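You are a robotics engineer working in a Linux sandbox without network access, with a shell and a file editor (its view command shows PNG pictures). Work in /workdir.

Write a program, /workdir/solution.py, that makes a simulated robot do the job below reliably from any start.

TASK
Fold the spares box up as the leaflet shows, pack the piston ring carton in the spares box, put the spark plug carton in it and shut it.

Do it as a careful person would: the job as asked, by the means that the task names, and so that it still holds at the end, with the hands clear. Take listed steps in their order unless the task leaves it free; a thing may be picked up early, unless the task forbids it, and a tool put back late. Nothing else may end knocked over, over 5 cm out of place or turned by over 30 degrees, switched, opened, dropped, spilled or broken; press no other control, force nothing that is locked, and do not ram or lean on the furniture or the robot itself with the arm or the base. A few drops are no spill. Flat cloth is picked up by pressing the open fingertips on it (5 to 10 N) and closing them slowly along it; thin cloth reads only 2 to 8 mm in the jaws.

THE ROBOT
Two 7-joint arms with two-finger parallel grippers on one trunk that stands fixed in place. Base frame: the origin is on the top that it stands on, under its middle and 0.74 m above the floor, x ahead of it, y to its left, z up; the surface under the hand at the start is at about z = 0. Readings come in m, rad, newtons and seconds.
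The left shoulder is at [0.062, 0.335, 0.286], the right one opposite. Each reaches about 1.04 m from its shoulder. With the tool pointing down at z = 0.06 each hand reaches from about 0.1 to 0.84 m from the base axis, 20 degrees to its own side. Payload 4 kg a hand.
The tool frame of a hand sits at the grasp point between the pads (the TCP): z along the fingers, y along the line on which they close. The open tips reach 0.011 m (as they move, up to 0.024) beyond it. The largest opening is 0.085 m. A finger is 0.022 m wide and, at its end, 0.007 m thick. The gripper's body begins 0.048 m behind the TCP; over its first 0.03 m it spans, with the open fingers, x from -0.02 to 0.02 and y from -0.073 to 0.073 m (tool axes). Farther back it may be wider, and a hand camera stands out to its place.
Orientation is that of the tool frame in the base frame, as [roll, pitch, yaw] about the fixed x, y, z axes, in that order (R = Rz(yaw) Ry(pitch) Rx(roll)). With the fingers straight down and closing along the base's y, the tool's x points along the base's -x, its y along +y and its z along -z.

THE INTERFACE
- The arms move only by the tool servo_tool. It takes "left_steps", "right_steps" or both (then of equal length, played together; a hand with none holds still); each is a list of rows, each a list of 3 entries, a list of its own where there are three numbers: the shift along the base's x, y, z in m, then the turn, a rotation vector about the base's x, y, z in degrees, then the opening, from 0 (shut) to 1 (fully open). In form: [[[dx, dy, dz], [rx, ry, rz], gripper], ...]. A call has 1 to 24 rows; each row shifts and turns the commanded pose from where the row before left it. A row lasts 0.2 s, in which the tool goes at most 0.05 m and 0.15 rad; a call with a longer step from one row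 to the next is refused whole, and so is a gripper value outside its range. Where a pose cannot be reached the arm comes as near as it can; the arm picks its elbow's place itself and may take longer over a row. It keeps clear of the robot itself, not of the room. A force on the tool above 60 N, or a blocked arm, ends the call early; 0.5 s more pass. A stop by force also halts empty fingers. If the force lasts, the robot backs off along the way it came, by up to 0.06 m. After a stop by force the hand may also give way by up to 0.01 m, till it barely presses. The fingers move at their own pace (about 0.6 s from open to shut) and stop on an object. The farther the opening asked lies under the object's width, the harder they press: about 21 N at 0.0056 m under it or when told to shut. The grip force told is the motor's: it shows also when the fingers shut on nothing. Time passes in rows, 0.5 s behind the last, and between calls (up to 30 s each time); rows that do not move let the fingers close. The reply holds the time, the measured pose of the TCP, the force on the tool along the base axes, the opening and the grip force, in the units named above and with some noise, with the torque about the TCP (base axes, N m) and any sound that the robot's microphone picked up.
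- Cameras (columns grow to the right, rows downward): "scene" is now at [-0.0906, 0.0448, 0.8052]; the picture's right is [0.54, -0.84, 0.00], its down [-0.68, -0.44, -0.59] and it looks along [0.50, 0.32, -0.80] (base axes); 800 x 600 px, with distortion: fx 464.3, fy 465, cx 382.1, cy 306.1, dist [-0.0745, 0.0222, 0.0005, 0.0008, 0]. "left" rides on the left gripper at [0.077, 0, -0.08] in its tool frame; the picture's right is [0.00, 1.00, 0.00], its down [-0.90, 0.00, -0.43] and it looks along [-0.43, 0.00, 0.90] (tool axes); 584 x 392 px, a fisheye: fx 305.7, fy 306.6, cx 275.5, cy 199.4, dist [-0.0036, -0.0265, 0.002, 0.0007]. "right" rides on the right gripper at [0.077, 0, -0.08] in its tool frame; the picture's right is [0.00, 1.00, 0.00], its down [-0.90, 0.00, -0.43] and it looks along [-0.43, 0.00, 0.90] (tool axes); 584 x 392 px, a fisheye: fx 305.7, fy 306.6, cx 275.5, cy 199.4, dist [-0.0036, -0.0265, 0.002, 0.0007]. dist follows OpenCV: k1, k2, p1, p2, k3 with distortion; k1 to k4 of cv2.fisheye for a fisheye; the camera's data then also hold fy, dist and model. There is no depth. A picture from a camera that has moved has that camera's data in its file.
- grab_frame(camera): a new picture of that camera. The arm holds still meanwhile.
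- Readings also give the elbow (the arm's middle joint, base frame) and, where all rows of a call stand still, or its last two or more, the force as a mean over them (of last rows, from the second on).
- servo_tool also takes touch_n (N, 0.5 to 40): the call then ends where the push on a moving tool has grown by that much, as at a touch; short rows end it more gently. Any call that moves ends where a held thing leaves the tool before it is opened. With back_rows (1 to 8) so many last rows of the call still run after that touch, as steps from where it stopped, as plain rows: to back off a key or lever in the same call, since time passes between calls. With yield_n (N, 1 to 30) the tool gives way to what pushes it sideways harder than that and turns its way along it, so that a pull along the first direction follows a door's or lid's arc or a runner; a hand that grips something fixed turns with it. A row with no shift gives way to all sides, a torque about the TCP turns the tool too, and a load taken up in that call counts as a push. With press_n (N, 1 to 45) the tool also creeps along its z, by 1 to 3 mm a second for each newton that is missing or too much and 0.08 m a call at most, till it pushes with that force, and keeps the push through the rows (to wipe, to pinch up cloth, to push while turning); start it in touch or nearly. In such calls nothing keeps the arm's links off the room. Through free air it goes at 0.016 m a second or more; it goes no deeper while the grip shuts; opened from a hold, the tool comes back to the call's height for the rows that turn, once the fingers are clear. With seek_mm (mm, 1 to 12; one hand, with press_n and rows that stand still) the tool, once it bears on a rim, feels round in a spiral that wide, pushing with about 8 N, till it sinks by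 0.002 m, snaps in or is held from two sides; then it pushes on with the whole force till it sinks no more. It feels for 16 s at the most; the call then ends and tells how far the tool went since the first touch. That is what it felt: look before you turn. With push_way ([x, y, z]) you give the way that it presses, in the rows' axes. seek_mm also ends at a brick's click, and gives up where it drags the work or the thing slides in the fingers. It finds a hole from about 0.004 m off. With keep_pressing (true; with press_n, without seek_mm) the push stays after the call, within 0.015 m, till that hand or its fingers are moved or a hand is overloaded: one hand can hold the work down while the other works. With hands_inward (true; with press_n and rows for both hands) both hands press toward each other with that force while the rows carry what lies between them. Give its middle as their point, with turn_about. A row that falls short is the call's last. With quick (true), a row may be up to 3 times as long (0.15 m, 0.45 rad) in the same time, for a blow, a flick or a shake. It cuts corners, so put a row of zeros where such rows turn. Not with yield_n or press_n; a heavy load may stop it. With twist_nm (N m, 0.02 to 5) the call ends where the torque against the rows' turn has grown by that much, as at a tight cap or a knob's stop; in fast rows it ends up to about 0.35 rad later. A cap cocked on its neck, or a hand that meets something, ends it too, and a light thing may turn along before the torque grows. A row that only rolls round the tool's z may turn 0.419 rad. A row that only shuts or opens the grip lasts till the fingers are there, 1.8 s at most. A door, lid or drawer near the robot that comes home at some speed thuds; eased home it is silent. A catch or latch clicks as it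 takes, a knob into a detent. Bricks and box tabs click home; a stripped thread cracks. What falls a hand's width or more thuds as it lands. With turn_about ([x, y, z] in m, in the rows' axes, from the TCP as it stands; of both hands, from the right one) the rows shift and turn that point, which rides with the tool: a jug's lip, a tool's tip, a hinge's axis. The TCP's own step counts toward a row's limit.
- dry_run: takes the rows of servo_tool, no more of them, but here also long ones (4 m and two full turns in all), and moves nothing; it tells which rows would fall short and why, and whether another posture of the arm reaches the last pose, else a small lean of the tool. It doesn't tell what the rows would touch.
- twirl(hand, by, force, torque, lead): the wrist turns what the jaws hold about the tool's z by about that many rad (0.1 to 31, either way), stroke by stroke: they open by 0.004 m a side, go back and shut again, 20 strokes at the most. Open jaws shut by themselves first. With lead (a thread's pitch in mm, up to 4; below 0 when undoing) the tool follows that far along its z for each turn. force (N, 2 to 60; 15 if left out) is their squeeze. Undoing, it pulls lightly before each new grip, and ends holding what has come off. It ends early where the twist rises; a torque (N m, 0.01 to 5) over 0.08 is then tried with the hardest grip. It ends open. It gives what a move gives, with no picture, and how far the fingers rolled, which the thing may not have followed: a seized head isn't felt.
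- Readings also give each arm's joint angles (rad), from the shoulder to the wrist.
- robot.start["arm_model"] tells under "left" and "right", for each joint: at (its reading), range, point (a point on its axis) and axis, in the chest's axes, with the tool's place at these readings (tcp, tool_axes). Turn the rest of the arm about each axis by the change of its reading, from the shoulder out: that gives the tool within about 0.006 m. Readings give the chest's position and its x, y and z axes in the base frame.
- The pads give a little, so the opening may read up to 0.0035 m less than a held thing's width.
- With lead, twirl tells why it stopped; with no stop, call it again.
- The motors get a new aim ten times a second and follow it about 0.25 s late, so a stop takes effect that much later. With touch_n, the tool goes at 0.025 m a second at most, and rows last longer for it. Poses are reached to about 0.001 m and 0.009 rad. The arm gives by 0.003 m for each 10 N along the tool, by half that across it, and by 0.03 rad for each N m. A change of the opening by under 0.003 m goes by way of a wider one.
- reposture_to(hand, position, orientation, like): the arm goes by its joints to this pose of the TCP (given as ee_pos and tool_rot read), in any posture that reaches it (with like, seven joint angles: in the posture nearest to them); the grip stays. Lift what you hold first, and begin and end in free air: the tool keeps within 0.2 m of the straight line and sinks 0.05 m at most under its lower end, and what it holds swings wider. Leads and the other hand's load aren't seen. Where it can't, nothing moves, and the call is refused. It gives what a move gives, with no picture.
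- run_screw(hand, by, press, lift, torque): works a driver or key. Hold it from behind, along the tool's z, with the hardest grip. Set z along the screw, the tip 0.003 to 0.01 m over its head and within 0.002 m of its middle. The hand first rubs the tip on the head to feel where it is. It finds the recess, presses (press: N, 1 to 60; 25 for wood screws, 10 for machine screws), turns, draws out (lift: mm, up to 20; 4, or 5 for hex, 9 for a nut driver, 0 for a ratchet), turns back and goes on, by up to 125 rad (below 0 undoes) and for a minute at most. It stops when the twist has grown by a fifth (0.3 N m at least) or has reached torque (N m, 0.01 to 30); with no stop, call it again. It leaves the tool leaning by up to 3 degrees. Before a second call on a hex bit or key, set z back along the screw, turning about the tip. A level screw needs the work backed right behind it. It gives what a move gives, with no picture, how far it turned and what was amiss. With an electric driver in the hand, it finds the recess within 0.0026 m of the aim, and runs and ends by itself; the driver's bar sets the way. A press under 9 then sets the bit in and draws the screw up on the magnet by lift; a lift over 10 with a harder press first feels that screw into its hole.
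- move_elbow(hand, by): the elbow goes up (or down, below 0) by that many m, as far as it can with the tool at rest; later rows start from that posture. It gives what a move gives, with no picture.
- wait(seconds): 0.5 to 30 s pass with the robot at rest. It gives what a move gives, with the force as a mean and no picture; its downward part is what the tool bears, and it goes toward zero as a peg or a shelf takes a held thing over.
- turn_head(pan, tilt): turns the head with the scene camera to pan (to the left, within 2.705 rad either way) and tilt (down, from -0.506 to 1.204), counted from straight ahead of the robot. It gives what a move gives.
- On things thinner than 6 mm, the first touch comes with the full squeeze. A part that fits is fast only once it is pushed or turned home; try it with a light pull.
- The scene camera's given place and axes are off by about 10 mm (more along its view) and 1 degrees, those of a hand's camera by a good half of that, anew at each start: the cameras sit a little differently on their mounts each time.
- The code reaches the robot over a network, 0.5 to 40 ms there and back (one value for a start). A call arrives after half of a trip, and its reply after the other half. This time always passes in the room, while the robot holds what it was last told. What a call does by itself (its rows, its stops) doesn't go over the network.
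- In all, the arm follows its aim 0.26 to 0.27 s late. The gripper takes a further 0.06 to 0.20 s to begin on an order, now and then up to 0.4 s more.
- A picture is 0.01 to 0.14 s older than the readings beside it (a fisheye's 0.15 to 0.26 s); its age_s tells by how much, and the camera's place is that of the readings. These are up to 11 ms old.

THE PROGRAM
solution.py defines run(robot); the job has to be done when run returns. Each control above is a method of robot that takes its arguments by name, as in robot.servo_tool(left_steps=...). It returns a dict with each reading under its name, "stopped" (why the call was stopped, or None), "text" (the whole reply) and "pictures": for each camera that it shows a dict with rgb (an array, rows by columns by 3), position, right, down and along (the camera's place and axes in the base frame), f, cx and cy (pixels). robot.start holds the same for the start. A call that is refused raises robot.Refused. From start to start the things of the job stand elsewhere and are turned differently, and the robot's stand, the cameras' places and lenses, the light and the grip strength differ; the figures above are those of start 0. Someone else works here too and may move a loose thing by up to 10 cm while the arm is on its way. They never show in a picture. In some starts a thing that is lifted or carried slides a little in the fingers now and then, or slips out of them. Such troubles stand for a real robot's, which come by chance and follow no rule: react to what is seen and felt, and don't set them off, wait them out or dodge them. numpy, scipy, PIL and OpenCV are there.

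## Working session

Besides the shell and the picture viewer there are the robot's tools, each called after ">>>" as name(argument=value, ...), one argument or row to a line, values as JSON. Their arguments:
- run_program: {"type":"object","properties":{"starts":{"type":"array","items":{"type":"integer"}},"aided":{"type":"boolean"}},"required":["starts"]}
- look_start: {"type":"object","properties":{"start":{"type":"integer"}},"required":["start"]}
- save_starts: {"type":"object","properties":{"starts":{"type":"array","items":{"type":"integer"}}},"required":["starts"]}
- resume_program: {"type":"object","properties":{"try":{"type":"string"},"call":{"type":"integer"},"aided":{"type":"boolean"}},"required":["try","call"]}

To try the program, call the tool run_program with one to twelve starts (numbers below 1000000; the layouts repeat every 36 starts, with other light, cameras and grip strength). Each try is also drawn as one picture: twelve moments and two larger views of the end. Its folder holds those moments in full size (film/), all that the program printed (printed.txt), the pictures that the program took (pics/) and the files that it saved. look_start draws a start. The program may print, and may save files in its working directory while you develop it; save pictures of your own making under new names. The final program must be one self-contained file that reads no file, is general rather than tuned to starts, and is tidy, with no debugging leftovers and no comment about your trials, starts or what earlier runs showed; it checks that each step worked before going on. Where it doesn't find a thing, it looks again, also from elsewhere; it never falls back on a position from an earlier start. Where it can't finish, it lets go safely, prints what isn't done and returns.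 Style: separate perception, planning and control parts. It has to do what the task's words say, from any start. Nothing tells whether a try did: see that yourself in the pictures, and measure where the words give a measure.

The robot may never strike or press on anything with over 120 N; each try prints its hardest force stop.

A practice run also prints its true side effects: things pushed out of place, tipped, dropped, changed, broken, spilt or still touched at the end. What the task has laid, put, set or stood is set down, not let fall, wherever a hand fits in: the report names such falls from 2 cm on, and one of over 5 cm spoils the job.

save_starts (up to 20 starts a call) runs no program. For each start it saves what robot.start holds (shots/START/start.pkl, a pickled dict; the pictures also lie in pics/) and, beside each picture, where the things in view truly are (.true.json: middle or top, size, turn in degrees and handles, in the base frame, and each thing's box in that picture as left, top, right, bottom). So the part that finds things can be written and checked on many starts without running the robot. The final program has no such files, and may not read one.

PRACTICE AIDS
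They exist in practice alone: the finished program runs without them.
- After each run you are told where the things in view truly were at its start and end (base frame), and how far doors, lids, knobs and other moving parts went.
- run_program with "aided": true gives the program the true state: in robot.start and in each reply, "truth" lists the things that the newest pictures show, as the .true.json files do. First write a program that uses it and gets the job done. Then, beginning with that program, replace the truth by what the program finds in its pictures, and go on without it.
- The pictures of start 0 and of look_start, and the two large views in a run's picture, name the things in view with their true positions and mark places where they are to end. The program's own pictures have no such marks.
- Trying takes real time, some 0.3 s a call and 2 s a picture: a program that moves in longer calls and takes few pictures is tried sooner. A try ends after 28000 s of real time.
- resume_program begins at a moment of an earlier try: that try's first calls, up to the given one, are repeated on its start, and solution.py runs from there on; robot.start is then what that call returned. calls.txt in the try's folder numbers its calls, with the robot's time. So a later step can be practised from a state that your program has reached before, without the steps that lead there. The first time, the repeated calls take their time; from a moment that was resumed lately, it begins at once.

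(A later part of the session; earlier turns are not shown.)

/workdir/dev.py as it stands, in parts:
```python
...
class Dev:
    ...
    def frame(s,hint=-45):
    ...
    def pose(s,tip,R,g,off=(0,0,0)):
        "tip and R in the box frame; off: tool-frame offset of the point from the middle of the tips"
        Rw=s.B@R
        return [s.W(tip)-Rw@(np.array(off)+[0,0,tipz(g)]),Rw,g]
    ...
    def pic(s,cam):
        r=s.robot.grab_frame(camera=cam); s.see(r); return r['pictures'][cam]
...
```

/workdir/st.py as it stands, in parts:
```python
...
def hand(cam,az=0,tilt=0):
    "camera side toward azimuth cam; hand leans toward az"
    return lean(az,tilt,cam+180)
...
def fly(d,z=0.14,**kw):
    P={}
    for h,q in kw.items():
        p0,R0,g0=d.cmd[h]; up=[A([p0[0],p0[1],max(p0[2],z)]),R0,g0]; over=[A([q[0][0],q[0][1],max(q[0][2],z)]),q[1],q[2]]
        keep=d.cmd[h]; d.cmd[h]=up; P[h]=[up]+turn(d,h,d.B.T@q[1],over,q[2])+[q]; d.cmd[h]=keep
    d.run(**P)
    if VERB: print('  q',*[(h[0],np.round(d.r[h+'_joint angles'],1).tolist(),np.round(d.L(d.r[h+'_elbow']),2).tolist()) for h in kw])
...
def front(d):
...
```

```bash
cd /workdir; echo ------; cat dev.py; echo ------; cat st.py; echo ------; cat solution.py; cat show.sh
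```

```text
------
import numpy as np, time, os, pickle
from scipy.spatial.transform import Rotation as Rot
np.set_printoptions(precision=4,suppress=True,linewidth=200)
def Rof(rpy): return Rot.from_euler('xyz',rpy).as_matrix()
DOWN=np.diag([-1.,1,-1])
def Rz(d): return Rot.from_euler('z',d,degrees=True).as_matrix()
def Ry(d): return Rot.from_euler('y',d,degrees=True).as_matrix()
def Rx(d): return Rot.from_euler('x',d,degrees=True).as_matrix()
def angles(r):
    return ' '.join('%s=%.0f'%(''.join(w[0] for w in t['name'].split()[2:])+('l' if t['name'].endswith('lid') else ''),t['now']) for t in sorted(r.get('truth',[]),key=lambda t:t['name']) if t['name'].startswith('spares box') and 'now' in t)
HANDS=('left','right')
def tipz(g): return float(np.interp(g,[0,0.1,0.25,0.5,0.75,0.9,1],[0.0239,0.0241,0.0239,0.022,0.018,0.0142,0.0108]))
class Stop(Exception): pass
class Dev:
    def __init__(s,robot,state=None):
        s.robot=robot; s.r=r=robot.start
        s.cmd={h:[np.array(r[h+'_ee_pos']),Rof(r[h+'_tool_rot']),min(1,max(0,r[h+'_width']/0.085))] for h in HANDS}
        s.T={}; s.n=0
        if r['time_s']>0:
            import glob
            for f in sorted(glob.glob('/workdir/runs/*/state.pkl'),reverse=True):
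                S=pickle.load(open(f,'rb')); k=(r['time_s'],tuple(np.round(r['left_ee_pos'],3)))
                if k in S: s.__dict__.update(S[k]); print('resumed from',f); break
            else: print('no state')
        s.S={}
        s.see(r)
    def save(s):
        import copy
        s.S[(s.r['time_s'],tuple(np.round(s.r['left_ee_pos'],3)))]=copy.deepcopy({k:v for k,v in s.__dict__.items() if k not in('robot','r','S')})
        pickle.dump(s.S,open('state.pkl','wb'))
    def see(s,r):
        for t in r.get('truth',[]): s.T[t['name']]=t
    def frame(s,hint=-45):
        s.frame0(hint)
        P={'right side':(0,.0864),'left side':(0,-.0864),'front wall':(.0715,0),'back wall':(-.0716,0)}
        A=[(0,0)];Bq=[s.c[:2]]
        T={t['name']:t for t in s.r['truth']}
        for n,p in P.items():
            if 'spares box '+n in T: A.append(p);Bq.append(T['spares box '+n]['pivot'][:2])
        A=np.array(A,float);Bq=np.array(Bq)
        s.c[:2]=Bq.mean(0)-s.B[:2,:2]@A.mean(0)
    def frame0(s,hint):
        b=s.T['spares box']; yaw=b['yaw']-90
        yaw=(yaw-hint+90)%180-90+hint
        s.c=np.array([*b['centre'][:2],0]); s.yaw=yaw; s.B=Rz(yaw)
    def W(s,p): return s.c+s.B@np.array(p,float)
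    def L(s,p): return s.B.T@(np.array(p,float)-s.c)
    def pose(s,tip,R,g,off=(0,0,0)):
        "tip and R in the box frame; off: tool-frame offset of the point from the middle of the tips"
        Rw=s.B@R
        return [s.W(tip)-Rw@(np.array(off)+[0,0,tipz(g)]),Rw,g]
    def run(s,step=0.04,rstep=0.13,say='',still=0,**kw):
        paths={h:kw.pop(h) for h in HANDS if h in kw}
        rows={h:[] for h in paths}; poses={h:[] for h in paths}
        cur={h:s.cmd[h] for h in paths}
        for k in range(max(len(p) for p in paths.values())):
            seg={}; n=1
            for h,p in paths.items():
                q=p[min(k,len(p)-1)]; dp=q[0]-cur[h][0]; rv=Rot.from_matrix(q[1]@cur[h][1].T).as_rotvec()
                seg[h]=(dp,rv,q); n=max(n,int(np.ceil(max(np.linalg.norm(dp)/step,np.linalg.norm(rv)/rstep)-1e-6)))
            for h,(dp,rv,q) in seg.items():
                for i in range(n):
                    g=cur[h][2]+(q[2]-cur[h][2])*(i+1)/n
                    rows[h].append([list(dp/n),list(np.degrees(rv/n)),float(min(1,max(0,g)))])
                    poses[h].append([cur[h][0]+dp*(i+1)/n,Rot.from_rotvec(rv*(i+1)/n).as_matrix()@cur[h][1],g])
                cur[h]=q
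        for h in paths:
            rows[h]+=[[[0,0,0],[0,0,0],float(cur[h][2])]]*still; poses[h]+=[cur[h]]*still
        N=len(rows[h])
        for i in range(0,N,24):
            r=s.robot.servo_tool(**{h+'_steps':rows[h][i:i+24] for h in paths},**kw)
            s.r=r; s.see(r)
            if r['stopped'] and 'now lies on the row' not in r['text']:
                for h in paths: s.cmd[h]=[np.array(r[h+'_ee_pos']),Rof(r[h+'_tool_rot']),s.cmd[h][2]]
                s.show('STOPPED '+say,paths); s.save(); raise Stop()
            if r['stopped']:
                for h in paths:
                    m=np.array(r[h+'_ee_pos']); P=[s.cmd[h]]+poses[h][i:i+24]; best=None
                    for a,b in zip(P,P[1:]):
                        d=b[0]-a[0]; t=np.clip((m-a[0])@d/(d@d+1e-12),0,1); e=np.linalg.norm(a[0]+t*d-m)
                        if best is None or e<best[0]: best=(e,a[0]+t*d,b[1],b[2])
                    s.cmd[h]=list(best[1:])
                break
            for h in paths: s.cmd[h]=poses[h][min(i+23,N-1)]
            if 'short by' in r['text']:
                s.show('SHORT '+say,paths); print(r['left_joint angles'],r['right_joint angles']); raise Stop()
        s.save()
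        if say or r['stopped'] or 'short' in r['text']: s.show(say,paths)
        return r
    def tip(s,h):
        r=s.r; return s.L(np.array(r[h+'_ee_pos'])+Rof(r[h+'_tool_rot'])[:,2]*tipz(r[h+'_width']/0.085))
    def show(s,say,hands=HANDS):
        r=s.r; o=f"{say} t={r['time_s']}"
        for h in hands:
            e=s.B.T@(np.array(r[h+'_ee_pos'])-s.cmd[h][0]); F=s.B.T@np.array(r.get(h+'_mean force',r[h+'_force']))
            o+=f" {h[0]}:tip{np.round(s.tip(h)*1000,1)} e{np.round(e*1000,1)} F{np.round(F,1)} w{r[h+'_width']*1000:.0f}"
        T={t['name']:t for t in r.get('truth',[])}
        if 'spares box' in T:
            b=T['spares box']; o+=f" box{np.round(s.L(b['centre'])*1000)} y{(b['yaw']-s.yaw)%180-90:.0f} t{b['tilt']}"
        o+=' | '+angles(r)
        extra=[l for l in r['text'].split('\n') if not l.startswith(('time_s','left_','right_','chest','head','left joints','right joints'))]
        print(o,' '.join(extra)[:260])
    def pic(s,cam):
        r=s.robot.grab_frame(camera=cam); s.see(r); return r['pictures'][cam]
def lean(az,tilt,yaw):
    "hand leans by tilt toward azimuth az; camera side points to yaw+180"
    return Rz(az)@Ry(tilt)@Rz(yaw-az)@DOWN
import builtins
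_log=open('log.txt','a',buffering=1)
def print(*a): builtins.print(*a,file=_log)
------
from dev import *
A=np.array; VERB=0
def unit(a): a=np.radians(a); return A([np.cos(a),np.sin(a),0])
UP=A([0,0,1.])
def hand(cam,az=0,tilt=0):
    "camera side toward azimuth cam; hand leans toward az"
    return lean(az,tilt,cam+180)
def corners(R,h=0.0):
    return A([R@[x,y,-z] for x in(-0.011,0.011) for y in(-0.007,0.007) for z in(0,h)])
def low(R): return corners(R)[:,2].min()
def turn(d,h,R,p=None,g=0):
    "poses that turn to R (box frame) avoiding the wrist's dead zone"
    sh=A([0.062,0.335 if h=='left' else -0.335,0]); p0,R0,_=d.cmd[h]; p1=p0 if p is None else p[0]; R1=d.B@R
    def split(R,p,near=0):
        z=R[:,2]; ax=np.cross([0,0,-1],z); n=np.linalg.norm(ax); t=ax/(n+1e-12)*np.arctan2(n,-z[2])
        x=(Rot.from_rotvec(-t).as_matrix()@R)[:,0]; w=p-0.31*z-sh; az=np.degrees(np.arctan2(w[1],w[0]))
        return t,az+near+(np.degrees(np.arctan2(x[1],x[0]))-az-near+180)%360-180
    q7=np.degrees(d.r[h+'_joint angles'][6]); t0,y0=split(R0,p0,-q7 if h=='left' else q7); t1,y1=split(R1,p1)
    return [[p0+(p1-p0)*k,Rot.from_rotvec(t0+(t1-t0)*k).as_matrix()@Rz(y0+(y1-y0)*k+180)@DOWN,g] for k in np.linspace(0,1,5)[1:]]
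def fly(d,z=0.14,**kw):
    P={}
    for h,q in kw.items():
        p0,R0,g0=d.cmd[h]; up=[A([p0[0],p0[1],max(p0[2],z)]),R0,g0]; over=[A([q[0][0],q[0][1],max(q[0][2],z)]),q[1],q[2]]
        keep=d.cmd[h]; d.cmd[h]=up; P[h]=[up]+turn(d,h,d.B.T@q[1],over,q[2])+[q]; d.cmd[h]=keep
    d.run(**P)
    if VERB: print('  q',*[(h[0],np.round(d.r[h+'_joint angles'],1).tolist(),np.round(d.L(d.r[h+'_elbow']),2).tolist()) for h in kw])
def shift(d,h,dp,g=None,**kw):
    p,R,g0=d.cmd[h]; return d.run(**{h:[[p+d.B@A(dp),R,g0 if g is None else g]]},**kw)
def force(d,h): return d.B.T@A(d.r.get(h+'_mean force',d.r[h+'_force']))
def press(d,h,N,say='press'):
    "from just above the card"
    shift(d,h,[0,0,0.003-low(d.B.T@d.cmd[h][1])-d.tip(h)[2]-0.002],step=0.005,still=2)
    for k in range(4):
        F=force(d,h); e=A([0,0,N])-F
        if abs(e[2])<0.12*N and np.hypot(*F[:2])<0.12*N+0.5: break
        shift(d,h,-e*[1/3000,1/3000,1/2200],step=0.005,still=2)
    d.show(say,[h])
def above(d,p,R,z=0.015): return d.pose([p[0],p[1],z-low(R)],R,0)
def push_pose(d,hinge,o,n,a,r,R,h=0.0):
    "tip against the back of a panel that has turned by a from direction o toward n"
    a=np.radians(a); e=o*np.cos(a)+n*np.sin(a); f=n*np.cos(a)-o*np.sin(a)
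    C=corners(R,h); s=C@f; w=np.exp((s-s.max())/0.0015); c=w@C/w.sum(); c=c+f*(s.max()-c@f)
    return d.pose(A(hinge)+e*r-f*0.0015-c,R,0)
def tipat(d,p,R,f):
    "the corner of the closed tip that leads along f, at p"
    C=corners(R); s=C@A(f); w=np.exp((s-s.max())/0.0015); return d.pose(A(p)-w@C/w.sum(),R,0)
def meet(d,h,e,o,R,N=11):
    "tip on the table against the edge at e; returns the leading edge's offset, where the edge is, and the preload"
    C=corners(R); lowc=C[C[:,2]<C[:,2].min()+0.001]; lowc=lowc[lowc@o<(lowc@o).min()+0.001]; c=lowc.mean(0)
    P=lambda p: d.pose(p-c,R,0); e=A([e[0],e[1],0])
    d.run(**{h:[P(e+o*0.006+UP*0.006)]},step=0.02)
    d.run(**{h:[P(e+o*0.006-UP*0.0007)]},step=0.004,still=2)
    shift(d,h,-o*0.011-UP*max(0,(d.tip(h)+c)[2]),step=0.003,still=2)
    for k in range(3):
        F=force(d,h)@o
        if F>0.85*N: break
        shift(d,h,-o*min(0.005,(N-F)/1600),step=0.003,still=2)
    d.show('met',[h]); now=d.tip(h)+c; cmd=d.L(d.cmd[h][0]+d.cmd[h][1][:,2]*0.0239)+c
    return P,now,(now-cmd)@o
def curl(th,ph,r=0.0493,v=0):
    D=lambda a: A([np.cos(np.radians(a)),0,np.sin(np.radians(a))])
    return A([0.0715,v,0.0015])+0.051*D(th)+0.0069*D(th+ph/2)+r*D(th+ph)
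def hold(d,t,hands=()): d.r=d.robot.wait(seconds=t); d.save(); d.show('held',hands)
def fold(d,h,hinge,az,L,R,top,Rf,r=0.042,N=11,secs=8):
    o=unit(az); H=A([*hinge,0.0015])
    P,now,pre=meet(d,h,H+o*L,o,R,N); h0=now-o*L; h0[2]=0
    def arc(a):
        a=np.radians(a); return P(h0+o*((L-pre)*np.cos(a)-0.002*np.sin(a))+UP*(L-pre/2)*np.sin(a))
    d.run(**{h:[arc(a) for a in(3,6,9,12,15,20,25,30,35,40)]},still=1,say='arc')
    d.run(**{h:[P(h0+o*(L*0.77+0.008)+UP*L*0.62),P(h0+o*(L+0.008)+UP*L*0.4),P(h0+o*(L+0.008)+UP*0.004)]},step=0.02,say='off')
    S=lambda a: push_pose(d,H,o,UP,a,r,Rf(a))
    d.run(**{h:[S(a) for a in np.r_[np.linspace(12,90,8),np.linspace(90,top,7)[1:]]]},still=1,say='over')
    hold(d,secs,[h])
    d.run(**{h:[S(a) for a in np.linspace(top,60,6)[1:]]},say='back')
def ear(d,h,s,f,cam,pitch=0,gap=0.014):
    "s side sign, f front sign"
    Q=Rx(-s*5); O=A([0,0.0865*s,0.0015])
    J=lambda u,a,b,w=0.014,tilt=5: d.pose(O+Q@[f*u,-s*(a+b)/2,w],Rx(-s*tilt)@hand(cam,0,pitch),min(1,abs(b-a)/0.085))
    fly(d,z=0.09,**{h:J(0.118,-0.04,-0.04,0.07,18)})
    d.run(**{h:[J(0.118,-0.028,-0.028,0.011,18)]},step=0.02)
    d.run(**{h:[J(0.118,0.007,0.007,0.008,18)]},step=0.01,still=1,say='e25')
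    d.run(**{h:[J(0.116,0.022,0.022,0.008,18),J(0.105,0.028,0.028,0.010,12)]},step=0.01,still=1,say='e55')
    d.run(**{h:[J(0.105,0.027,-0.012)]},still=3)
    d.run(**{h:[J(0.085,0.030,-0.010),J(0.06,0.032,-0.006),J(0.036,0.028,-0.002)]},step=0.01,still=1,say='e130')
    d.run(**{h:[J(0.036,0.028+(gap-0.029)*k,-0.002+0.001*k) for k in(0.25,0.5,0.75,1)]},still=3,say='pinch')
    d.run(**{h:[J(0.036,0.026,-0.002),J(0.036,0.026,-0.002),J(0.036,0.026,-0.002,0.07)]},step=0.015,still=2,say='off')
def sides(d):
    RH=hand(90,-80,22); RL=hand(90)
    fly(d,right=above(d,(0,-0.03),RH,0.03),left=d.pose([0,0.155,0.06],RL,0))
    press(d,'right',24)
    fold(d,'left',(0,0.0865),90,0.051,RL,146,lambda a:RL)
    shift(d,'right',[0,0,0.03]); d.frame()
    R=hand(180,90,5); J=lambda g,z=0.022: d.pose([0,0.0865+z*0.087,z],R,g)
    fly(d,z=0.09,left=J(0.4,0.075),right=d.pose([0.15,-0.1,0.15],hand(45,-90,10),0))
    d.run(left=[J(0.4)],step=0.02); d.run(left=[J(0)],still=2,say='grip')
    d.c=Rz(-45)@[0.12,0.525,0]; d.yaw=-45; d.B=Rz(-45)
    d.run(left=[J(0)],step=0.01,rstep=0.04,still=2,say='moved')
    d.run(left=[J(0.4),J(0.4),J(0.4),J(0.4,0.075)],say='up'); d.frame()
    RH=hand(90,90,12); RL=hand(0)
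    fly(d,left=above(d,(0,0.02),RH,0.03),right=d.pose([0,-0.155,0.06],RL,0))
    press(d,'left',26)
    fold(d,'right',(0,-0.0865),-90,0.051,RL,146,lambda a:hand(0,-90,np.interp(a,[60,120],[0,12])))
def ears(d):
    shift(d,'right',[0,-0.01,0.03]); d.frame()
    ear(d,'right',-1,-1,0,8); ear(d,'right',-1,1,0)
    shift(d,'left',[0,0,0.03]); d.frame()
    RH=hand(0,-85,10)
    fly(d,z=0.10,left=d.pose([0,0.15,0.08],hand(180,90,18),0),right=d.pose([0.0,-0.03,0.08],RH,0))
    fly(d,z=0.05,right=above(d,(0,-0.01),RH,0.02))
    press(d,'right',12)
    for f in(-1,1): ear(d,'left',1,f,180)
    shift(d,'right',[0,0,0.03]); d.frame()
def front(d):
    v=-0.018; RH=hand(170,170,10); RL=hand(0)
    fly(d,z=0.12,left=d.pose([-0.05,0.0,0.12],RH,0),right=d.pose([0.19,v,0.08],hand(0,-90,10),0))
    fly(d,z=0.06,left=above(d,(-0.03,v),RH,0.02),right=d.pose([0.2,v,0.04],RL,0))
    press(d,'left',22)
    P,now,pre=meet(d,'right',(0.1787,v),unit(0),RL,10)
    Q=lambda th,ph: P(now+curl(th,ph)-curl(0,0)-A([np.interp(th,[0,7,25],[pre,pre,0.004]),0,0.0005]))
    d.run(right=[Q(t,2*t) for t in(1.5,3,4.5,6,8,10,12,14,16)],still=1,say='curl')
    d.run(right=[P(curl(10,20,v=v)+[0.012,0,0]),P(A([0.19,v,0.01]))],step=0.01,still=1,say='off')
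    P,now,pre=meet(d,'right',(0.1787,v),unit(0),RL,8)
    Q=lambda th,ph: P(now+curl(th,ph)-curl(0,0)-A([np.interp(th,[0,7,25],[pre,pre,0.003]),0,min(0.005,th*0.001)]))
    d.run(right=[Q(t,min(2*t,30+t)) for t in(2,4,6,8,10,12,14,17,20,23,26,29,32,35)],still=2,say='curl')
    d.run(right=[P(curl(20,40,v=v)+[0.012,0,-0.008]),P(A([0.195,v,0.03]))],step=0.01,still=1,say='off')
    R=hand(90,-90,8)
    T=lambda p,R=R: tipat(d,p,R,[-1,0,0])
    fly(d,z=0.03,right=T([0.195,v,0.02]))
    def Q(th,ph):
        a=np.radians(th+ph); p=curl(th,ph,0.036,v)+0.0015*A([np.sin(a),0,-np.cos(a)])
        if th+ph<90: p[0]=curl(th,ph)[0]
        return T(p-[0.002,0,0])
    d.run(right=[Q(*q) for q in((20,40),(30,55),(40,62),(55,70),(70,72))],step=0.008,still=2,say='roll')
    for q in((80,74),(88,76),(90,88)): d.run(right=[Q(*q)],step=0.008,still=2,say='roll')
------
import sys; sys.path.insert(0,'/workdir')
from st import *
def run(robot):
    d=Dev(robot); d.frame()
    fly(d,left=d.pose([-0.05,0.16,0.15],hand(90),0))
    p,R,g=d.cmd['right']; fly(d,right=[p+[0,0,0.06],Rz(-90)@DOWN,0])
    fly(d,right=d.pose([0.35,-0.15,0.3],hand(90),0))
    fly(d,right=d.pose([0.25,-0.05,0.2],hand(90,-90,20),0))
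    sides(d); ears(d); front(d)
    d.pic('scene')
#!/bin/bash
# prints the newest run's log, with hinge angles that are not zero
d=$(ls -d /workdir/runs/* | sort -t/ -k4 -n | tail -1); echo $d
sed -E 's/ [a-z]+=-?0\b//g; s/\[ +/[/g; s/ +/ /g; s/the force on the tool changed by as much as was asked; the commanded pose now lies on the row.s line, as far along as the tool got/TOUCH/' $d/log.txt | grep -v -E "^\.*$"
```

```bash
cd /workdir; cat kin.py; echo -----; cat cam.py; echo -----; cat truth.py; echo ----; cat lay.py; ls; ls runs; ls runs/022_start14; tail -20 runs/022_start14/calls.txt | cut -c1-200
```

```text
import numpy as np
from scipy.spatial.transform import Rotation as Rot
def rodr(a,t):
    K=np.array([[0,-a[2],a[1]],[a[2],0,-a[0]],[-a[1],a[0],0]]); return np.eye(3)+np.sin(t)*K+(1-np.cos(t))*K@K
class Chain:
    def __init__(s,start,h):
        m=start['arm_model'][h]; s.o=np.array(start['chest position']); s.at=np.array(m['at']); s.lo,s.hi=np.array(m['range']).T
        s.pt=np.array(m['point'])+s.o; s.ax=np.array(m['axis']); s.ax/=np.linalg.norm(s.ax,axis=1)[:,None]
        s.tcp=np.array(m['tcp'])+s.o; s.R=Rot.from_matrix(np.array(m['tool_axes']).T).as_matrix()
    def fk(s,q):
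        R=np.eye(3); t=np.zeros(3); P=[];X=[]
        for p,a,dq in zip(s.pt,s.ax,q-s.at):
            P.append(R@p+t); X.append(R@a); Q=rodr(a,dq); t=t+R@(p-Q@p); R=R@Q
        return R@s.tcp+t,R@s.R,np.array(P),np.array(X)
    def ik(s,p,R,q,pref=None,it=80):
        q=np.array(q,float)
        for k in range(it):
            x,Rx,P,X=s.fk(q); e=np.r_[p-x,0.3*Rot.from_matrix(R@Rx.T).as_rotvec()]
            J=np.vstack([np.cross(X,x-P).T,0.3*X.T]); Ji=J.T@np.linalg.inv(J@J.T+1e-4*np.eye(6))
            dq=Ji@e
            if pref is not None and k<it-10: dq+=0.3*(np.eye(7)-Ji@J)@((pref[0]-q)*pref[1])
            q=np.clip(q+dq*min(1,0.3/(np.abs(dq).max()+1e-9)),s.lo,s.hi)
        return q,np.linalg.norm(e)
-----
import numpy as np, cv2, json
from PIL import Image
def load(f):
    d=json.load(open(f.replace('.png','.json'))); d['rgb']=np.array(Image.open(f).convert('RGB')); return d
def project(d,P):
    R=np.array([d['right'],d['down'],d['along']]); X=(np.asarray(P)-d['position'])@R.T
    k=d['dist']
    if d['model']=='fisheye':
        r=np.hypot(X[...,0],X[...,1])+1e-12; t=np.arctan2(r,X[...,2])
        td=t*(1+k[0]*t**2+k[1]*t**4+k[2]*t**6+k[3]*t**8); x=X[...,0]/r*td; y=X[...,1]/r*td
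    else:
        a=X[...,0]/X[...,2]; b=X[...,1]/X[...,2]; r2=a*a+b*b; s=1+k[0]*r2+k[1]*r2**2+k[4]*r2**3
        x=a*s+2*k[2]*a*b+k[3]*(r2+2*a*a); y=b*s+k[2]*(r2+2*b*b)+2*k[3]*a*b
    return np.stack([d['f']*x+d['cx'],d['fy']*y+d['cy']],-1)
def rect(d,c,yaw,ur,vr,res,z=0.003):
    u=np.arange(ur[0],ur[1],res); v=np.arange(vr[1],vr[0],-res); U,V=np.meshgrid(u,v); a=np.radians(yaw)
    P=np.stack([c[0]+U*np.cos(a)-V*np.sin(a),c[1]+U*np.sin(a)+V*np.cos(a),U*0+z],-1)
    m=project(d,P).astype(np.float32); return cv2.remap(d['rgb'],m[...,0],m[...,1],cv2.INTER_CUBIC)
-----
import json,glob,pickle,math
def truth(i):
    T={}
    for f in glob.glob(f'/workdir/shots/{i}/pics/*.true.json'):
        for t in json.load(open(f))['things']: T[t['name']]=t
    return T
def start(i): return pickle.load(open(f'/workdir/shots/{i}/start.pkl','rb'))
----
from truth import *
import numpy as np
c=np.sqrt(.5)
def UV(p): return np.array([c*(p[0]-p[1]),c*(p[0]+p[1])])
for i in range(36):
    T=truth(i); b=T['spares box']; y=(b['yaw']-90+45+90)%180-90
    o=f"{i:2d} box {UV(b['centre'])[0]:6.3f} {UV(b['centre'])[1]:.3f} {y:4.0f}"
    for n in('piston ring carton','spark plug carton'):
        if n in T: t=T[n]; o+=f" | {UV(t['centre'])[0]:.2f} {UV(t['centre'])[1]:.2f} {(t['yaw']+45+90)%180-90:4.0f}"
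    print(o)
__pycache__
cam.py
dev.py
exp_front.py
kin.py
lay.py
mont.py
pics
runs
shots
show.sh
solution.py
st.py
start0
truth.py
v
003_start3
004_start3
005_start14
006_start14
007_start14
008_start14
009_start14
010_start6
011_start6
012_start14
013_start14
014_start14
015_start14
016_start14
017_start14
018_start14
019_start14
020_start14
021_start14
022_start14
calls.txt
film
film.png
log.txt
pics
printed.txt
solution.py
state.pkl
62 138.4 s servo_tool
63 139.6 s servo_tool
64 141.3 s servo_tool
65 142.7 s servo_tool
66 144.2 s servo_tool
67 145.8 s servo_tool
68 147.2 s servo_tool
69 150.3 s servo_tool
70 152.2 s servo_tool
71 154.4 s servo_tool
72 157.0 s servo_tool
73 158.3 s servo_tool
74 159.9 s servo_tool
75 161.5 s servo_tool
76 162.8 s servo_tool
77 165.4 s servo_tool
78 167.4 s servo_tool
79 169.7 s servo_tool
80 170.6 s servo_tool
81 172.7 s servo_tool
```

View /workdir/runs/022_start14/film.png

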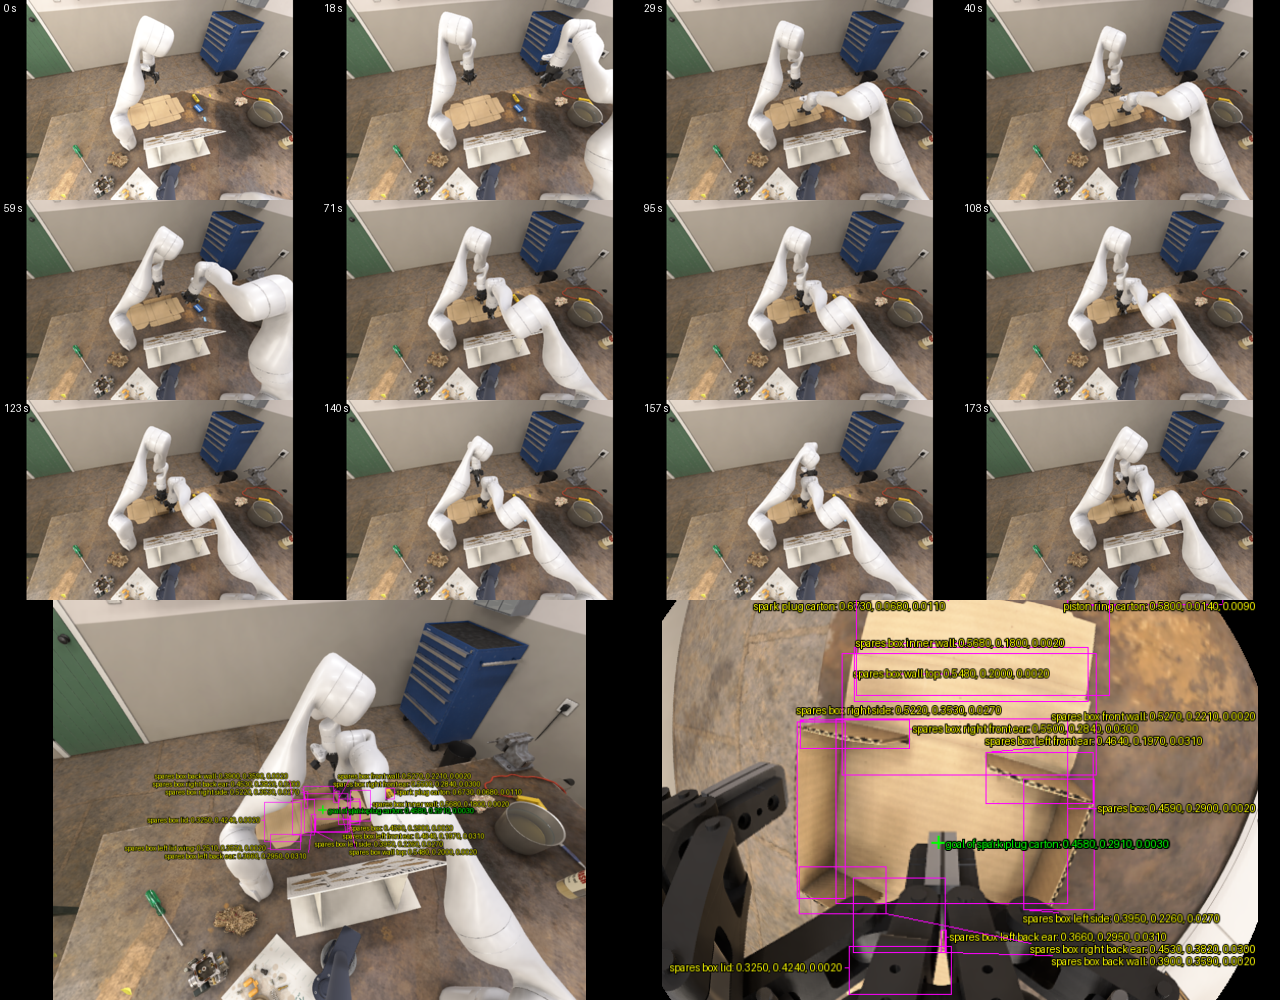

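```bash
cd /workdir; ./show.sh | cut -c1-200 | sed -E 's/ e\[[^]]*\]//; s/ t=[0-9.]+//' | tail -32; ls v start0/pics
```

```text
grip l:tip[-0.9 89.5 21.5] F[0.3 -0.4 0.2] w3 box[-0. 1. 2.] y0 t0 | rs=85 
moved l:tip[-1.3 88.7 21.7] F[0.1 -0.1 -0.2] w3 box[-0. 0. 2.] y0 t0 | rs=85 
up l:tip[-1.4 93.2 73.9] F[-0. 0.4 -0.1] w34 box[-0. 0. 2.] y0 t0 | rs=83 
press l:tip[-0.6 19.6 4.6] F[-2.7 -2.1 24.1] w0 box[-0. -0. 2.] y0 t0 | rs=83 
met r:tip[-0.2 -142.3 0.1] F[0.8 -11.2 6.8] w0 box[-0. -0. 2.] y0 t0 | rs=83 
arc r:tip[-0.1 -130.8 30.2] F[0.4 -12.2 3.8] w0 box[-0. 1. 1.] y0 t0 | ls=37 rs=83 
off r:tip[0.6 -150. 4. ] F[-0.1 0.1 0.8] w0 box[-0. 1. 2.] y0 t0 | ls=13 rs=83 
over r:tip[0.2 -59.1 27.3] F[-0.1 -2.9 5. ] w0 box[1. 5. 1.] y0 t0 | lbe=-3 lfe=-3 ls=136 rs=83 
held r:tip[0.2 -58.9 27. ] F[0.5 -2.6 4.9] w0 box[1. 5. 1.] y0 t0 | lbe=-4 lfe=-4 ls=137 rs=83 
back r:tip[0.3 -114.9 38.1] F[0.2 0.1 -0.4] w0 box[1. 5. 2.] y0 t0 | lbe=-1 lfe=-1 ls=81 rs=83 
e25 r:tip[-117.7 -80.8 10.5] F[-0.7 -0.7 -0.1] w0 box[1. 0. 2.] y0 t0 | lbe=24 lfe=-1 ls=83 rs=83 
e55 r:tip[-104.3 -59.7 14.3] F[-0.4 0.4 0.6] w0 box[1. 0. 2.] y0 t0 | lbe=56 lfe=-1 ls=88 rs=83 
e130 r:tip[-35.7 -74.3 16.6] F[-0.1 -0.3 1.2] w30 box[1. 0. 2.] y0 t0 | lbe=150 lfe=-1 ls=84 rs=83 
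pinch r:tip[-35.9 -81.3 15.8] F[-0.2 -1.4 -0. ] w14 box[1. 0. 2.] y0 t0 | lbe=167 lfe=-1 ls=86 rs=83 
off r:tip[-35. -80.9 72.2] F[0. -0.3 0.4] w28 box[1. 0. 2.] y0 t0 | lbe=89 lfe=-1 ls=81 rs=83 
e25 r:tip[118.9 -81. 10.3] F[0. -1.1 0.2] w0 box[1. 0. 2.] y0 t0 | lbe=89 lfe=22 ls=84 rs=83 
e55 r:tip[106.1 -59.6 13.9] F[0.8 1. 0.1] w0 box[1. 0. 2.] y0 t0 | lbe=89 lfe=54 ls=83 rs=83 
e130 r:tip[37.1 -75.2 16.6] F[-1.3 0.2 0. ] w31 box[1. 0. 2.] y0 t0 | lbe=89 lfe=148 ls=83 rs=83 
pinch r:tip[36.9 -82.2 15.7] F[0.7 -0.2 0. ] w14 box[1. 0. 2.] y0 t0 | lbe=89 lfe=166 ls=85 rs=83 
off r:tip[37. -81.1 71.6] F[-0. -0.1 0.2] w28 box[1. 0. 2.] y0 t0 | lbe=89 lfe=88 ls=81 rs=83 
press r:tip[0.2 -11.1 3. ] F[-0. -1.1 10.7] w0 box[-0. -0. 2.] y0 t0 | lbe=89 lfe=88 ls=81 rs=83 
e25 l:tip[-118.5 78.5 9.9] F[-0.7 1.1 -0.4] w0 box[-0. -0. 2.] y0 t0 | lbe=89 lfe=88 ls=81 rbe=25 rs=86 
e55 l:tip[-104.9 59. 14.2] F[-0.6 1.1 -1. ] w0 box[-0. -0. 2.] y0 t0 | lbe=89 lfe=88 ls=81 rbe=55 rs=84 
e130 l:tip[-36.5 74.6 15.9] F[0.4 0.4 -0.8] w30 box[-0. -0. 2.] y0 t0 | lbe=89 lfe=88 ls=81 rbe=147 rs=84 
pinch l:tip[-36.4 81.9 15.4] F[-0.1 1. 0.1] w14 box[-0. -0. 2.] y0 t0 | lbe=89 lfe=88 ls=81 rbe=166 rs=87 
off l:tip[-35.8 79.4 71.8] F[-0.6 0.2 -0. ] w28 box[-0. -0. 2.] y0 t0 | lbe=89 lfe=88 ls=81 rbe=88 rs=84 
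e25 l:tip[118.4 80.3 9.9] F[-0. 0.7 -0.2] w0 box[-0. -0. 2.] y0 t0 | lbe=89 lfe=88 ls=81 rbe=88 rfe=21 rs=88 
e55 l:tip[105.3 59.4 14. ] F[0.4 1.1 -0.1] w0 box[-0. -0. 2.] y0 t0 | lbe=89 lfe=88 ls=81 rbe=88 rfe=54 rs=86 
e130 l:tip[35.8 74.1 15.4] F[0.6 0.1 -0.6] w30 box[-0. -0. 2.] y0 t0 | lbe=89 lfe=88 ls=81 rbe=88 rfe=148 rs=84 
pinch l:tip[35.8 81.4 15.1] F[0. 1.4 -0.4] w14 box[-0. -0. 2.] y0 t0 | lbe=89 lfe=88 ls=81 rbe=88 rfe=167 rs=88 
off l:tip[35.8 80.6 71.2] F[-0.4 0. 0.2] w28 box[-0. -0. 2.] y0 t0 | lbe=89 lfe=88 ls=81 rbe=88 rfe=89 rs=84 
STOPPED l:tip[75.9 68.1 119.8] F[2.5 0.9 0.6] w0 r:tip[50.6 -21.8 107.9] e[0. 0. 0.] F[2.8 0.1 1.5] w0 box[0. 0. 2.] y0 t0 | lbe=89 lfe=88 ls=81 rbe=88 rfe=89 rs=84 stops so far: 1
start0/pics:
000_left.json
000_left.png
000_right.json
000_right.png
000_scene.json
000_scene.png

v:
a.png
```

```bash
cd /workdir; python3 - <<'E'
s=open('st.py').read()
s=s.replace("""    fly(d,z=0.12,left=d.pose([-0.05,0.0,0.12],RH,0),right=d.pose([0.19,v,0.08],hand(0,-90,10),0))
""","""    fly(d,z=0.09,right=d.pose([0.19,v,0.08],hand(0,-90,10),0))
    fly(d,z=0.09,left=d.pose([-0.03,0.0,0.09],RH,0))
""")
open('st.py','w').write(s)
E
cat > solution.py <<'E'
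import sys; sys.path.insert(0,'/workdir')
from st import *
def run(robot):
    d=Dev(robot); d.frame()
    front(d)
    d.pic('left'); d.pic('right')
E
```

```text
(no output)
```

>>> resume_program(
  try="022_start14",
  call=80,
  aided=true,
)

```text
start 14: the program crashed; ended at 173 s after 1 calls; force stops 0; side effects: none; picture: runs/023_start14/film.png
truly, at the start (base frame, m): spares box middle [0.421, 0.282, 0.002], turned 48.0 degrees; piston ring carton middle [0.58, 0.014, 0.009], turned 60.0 degrees; spares box inside top [0.42, 0.283, 0.003], turned 48.0 degrees; spark plug carton middle [0.673, 0.068, 0.011], turned 50.0 degrees; spares box right back ear middle [0.424, 0.43, 0.002], turned to 0.0 degrees (shut 90.0, open 0.0); spares box right side middle [0.496, 0.365, 0.002], turned to -0.0 degrees (shut 90.0, open 0.0); spares box back wall middle [0.349, 0.347, 0.002], turned to -0.0 degrees (shut 90.0, open 0.0); spares box right lid wing middle [0.346, 0.486, 0.002], turned to 0.0 degrees (shut 90.0, open 0.0); spares box right front ear middle [0.569, 0.3, 0.002], turned to -0.0 degrees (shut 90.0, open 0.0); bottle cap middle [0.587, -0.615, 0.194], turned 135.0 degrees; spares box lid middle [0.28, 0.408, 0.002], turned to 0.0 degrees (shut 90.0, open 0.0); spares box front wall middle [0.494, 0.217, 0.002], turned to -0.0 degrees (shut 90.0, open 0.0); spares box wall top middle [0.515, 0.197, 0.002], turned to -0.0 degrees (shut 90.0, open 0.0); spares box left back ear middle [0.274, 0.263, 0.002], turned to 0.0 degrees (shut 90.0, open 0.0); spares box left side middle [0.346, 0.198, 0.002], turned to -0.0 degrees (shut 90.0, open 0.0); spares box inner wall middle [0.536, 0.178, 0.002], turned to -0.0 degrees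 (shut 90.0, open 0.0)
truly, at the end (base frame, m): spares box middle [0.459, 0.29, 0.002], turned 45.0 degrees; piston ring carton middle [0.58, 0.014, 0.009], turned 60.0 degrees; spares box inside top [0.458, 0.291, 0.003], turned 45.0 degrees; spark plug carton middle [0.673, 0.068, 0.011], turned 50.0 degrees; spares box left front ear middle [0.464, 0.197, 0.031], turned to 87.5 degrees (shut 90.0, open 0.0); spares box right front ear middle [0.55, 0.284, 0.03], turned to 88.9 degrees (shut 90.0, open 0.0); spares box front wall middle [0.527, 0.221, 0.002], turned to 0.0 degrees (shut 90.0, open 0.0); spares box wall top middle [0.548, 0.2, 0.002], turned to -0.0 degrees (shut 90.0, open 0.0); spares box inner wall middle [0.568, 0.18, 0.002], turned to -0.0 degrees (shut 90.0, open 0.0); spares box right side middle [0.522, 0.353, 0.027], turned to 83.7 degrees (shut 90.0, open 0.0); spares box left side middle [0.395, 0.226, 0.027], turned to 80.9 degrees (shut 90.0, open 0.0); spares box left back ear middle [0.366, 0.295, 0.031], turned to 88.7 degrees (shut 90.0, open 0.0); spares box right back ear middle [0.453, 0.382, 0.03], turned to 88.4 degrees (shut 90.0, open 0.0); spares box back wall middle [0.39, 0.359, 0.002], turned to 0.0 degrees (shut 90.0, open 0.0); pebble middle [0.52, -0.042, 0.002], turned -175.0 degrees; fallen leaf middle [0.768, 0.073, 0.002], turned 100.0 degrees
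truly, parts that move: spares box right back ear turns from 90 (shut) to 0 (open) degrees: 0 at the start, -13.8 to 166.3 on the way, 88.4 at the end; spares box right side turns from 90 (shut) to 0 (open) degrees: -0 at the start, -0 to 141.3 on the way, 83.7 at the end; spares box back wall turns from 90 (shut) to 0 (open) degrees: -0 at the start, -0.2 to 0.2 on the way, 0 at the end; spares box right lid wing turns from 90 (shut) to 0 (open) degrees: 0 at the start, 0 to 0 on the way, 0 at the end; spares box right front ear turns from 90 (shut) to 0 (open) degrees: -0 at the start, -13.8 to 167.3 on the way, 88.9 at the end; spares box lid turns from 90 (shut) to 0 (open) degrees: 0 at the start, -0.2 to 0.1 on the way, -0 at the end; spares box front wall turns from 90 (shut) to 0 (open) degrees: -0 at the start, -0 to 0.1 on the way, 0 at the end; spares box wall top turns from 90 (shut) to 0 (open) degrees: -0 at the start, -0 to -0 on the way, -0 at the end
Traceback (most recent call last):
  File "solution.py", line 5, in run
    front(d)
    ~~~~~^^^
  File "/workdir/st.py", line 115, in front
    fly(d,z=0.09,right=d.pose([0.19,v,0.08],hand(0,-90,10),0))
    ~~~^^^^^^^^^^^^^^^^^^^^^^^^^^^^^^^^^^^^^^^^^^^^^^^^^^^^^^^
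  File "/workdir/st.py", line 25, in fly
    d.run(**P)
    ~~~~~^^^^^
  File "/workdir/dev.py", line 75, in run
    s.show('STOPPED '+say,paths); s.save(); raise Stop()
                                            ^^^^^^^^^^^^
dev.Stop
```

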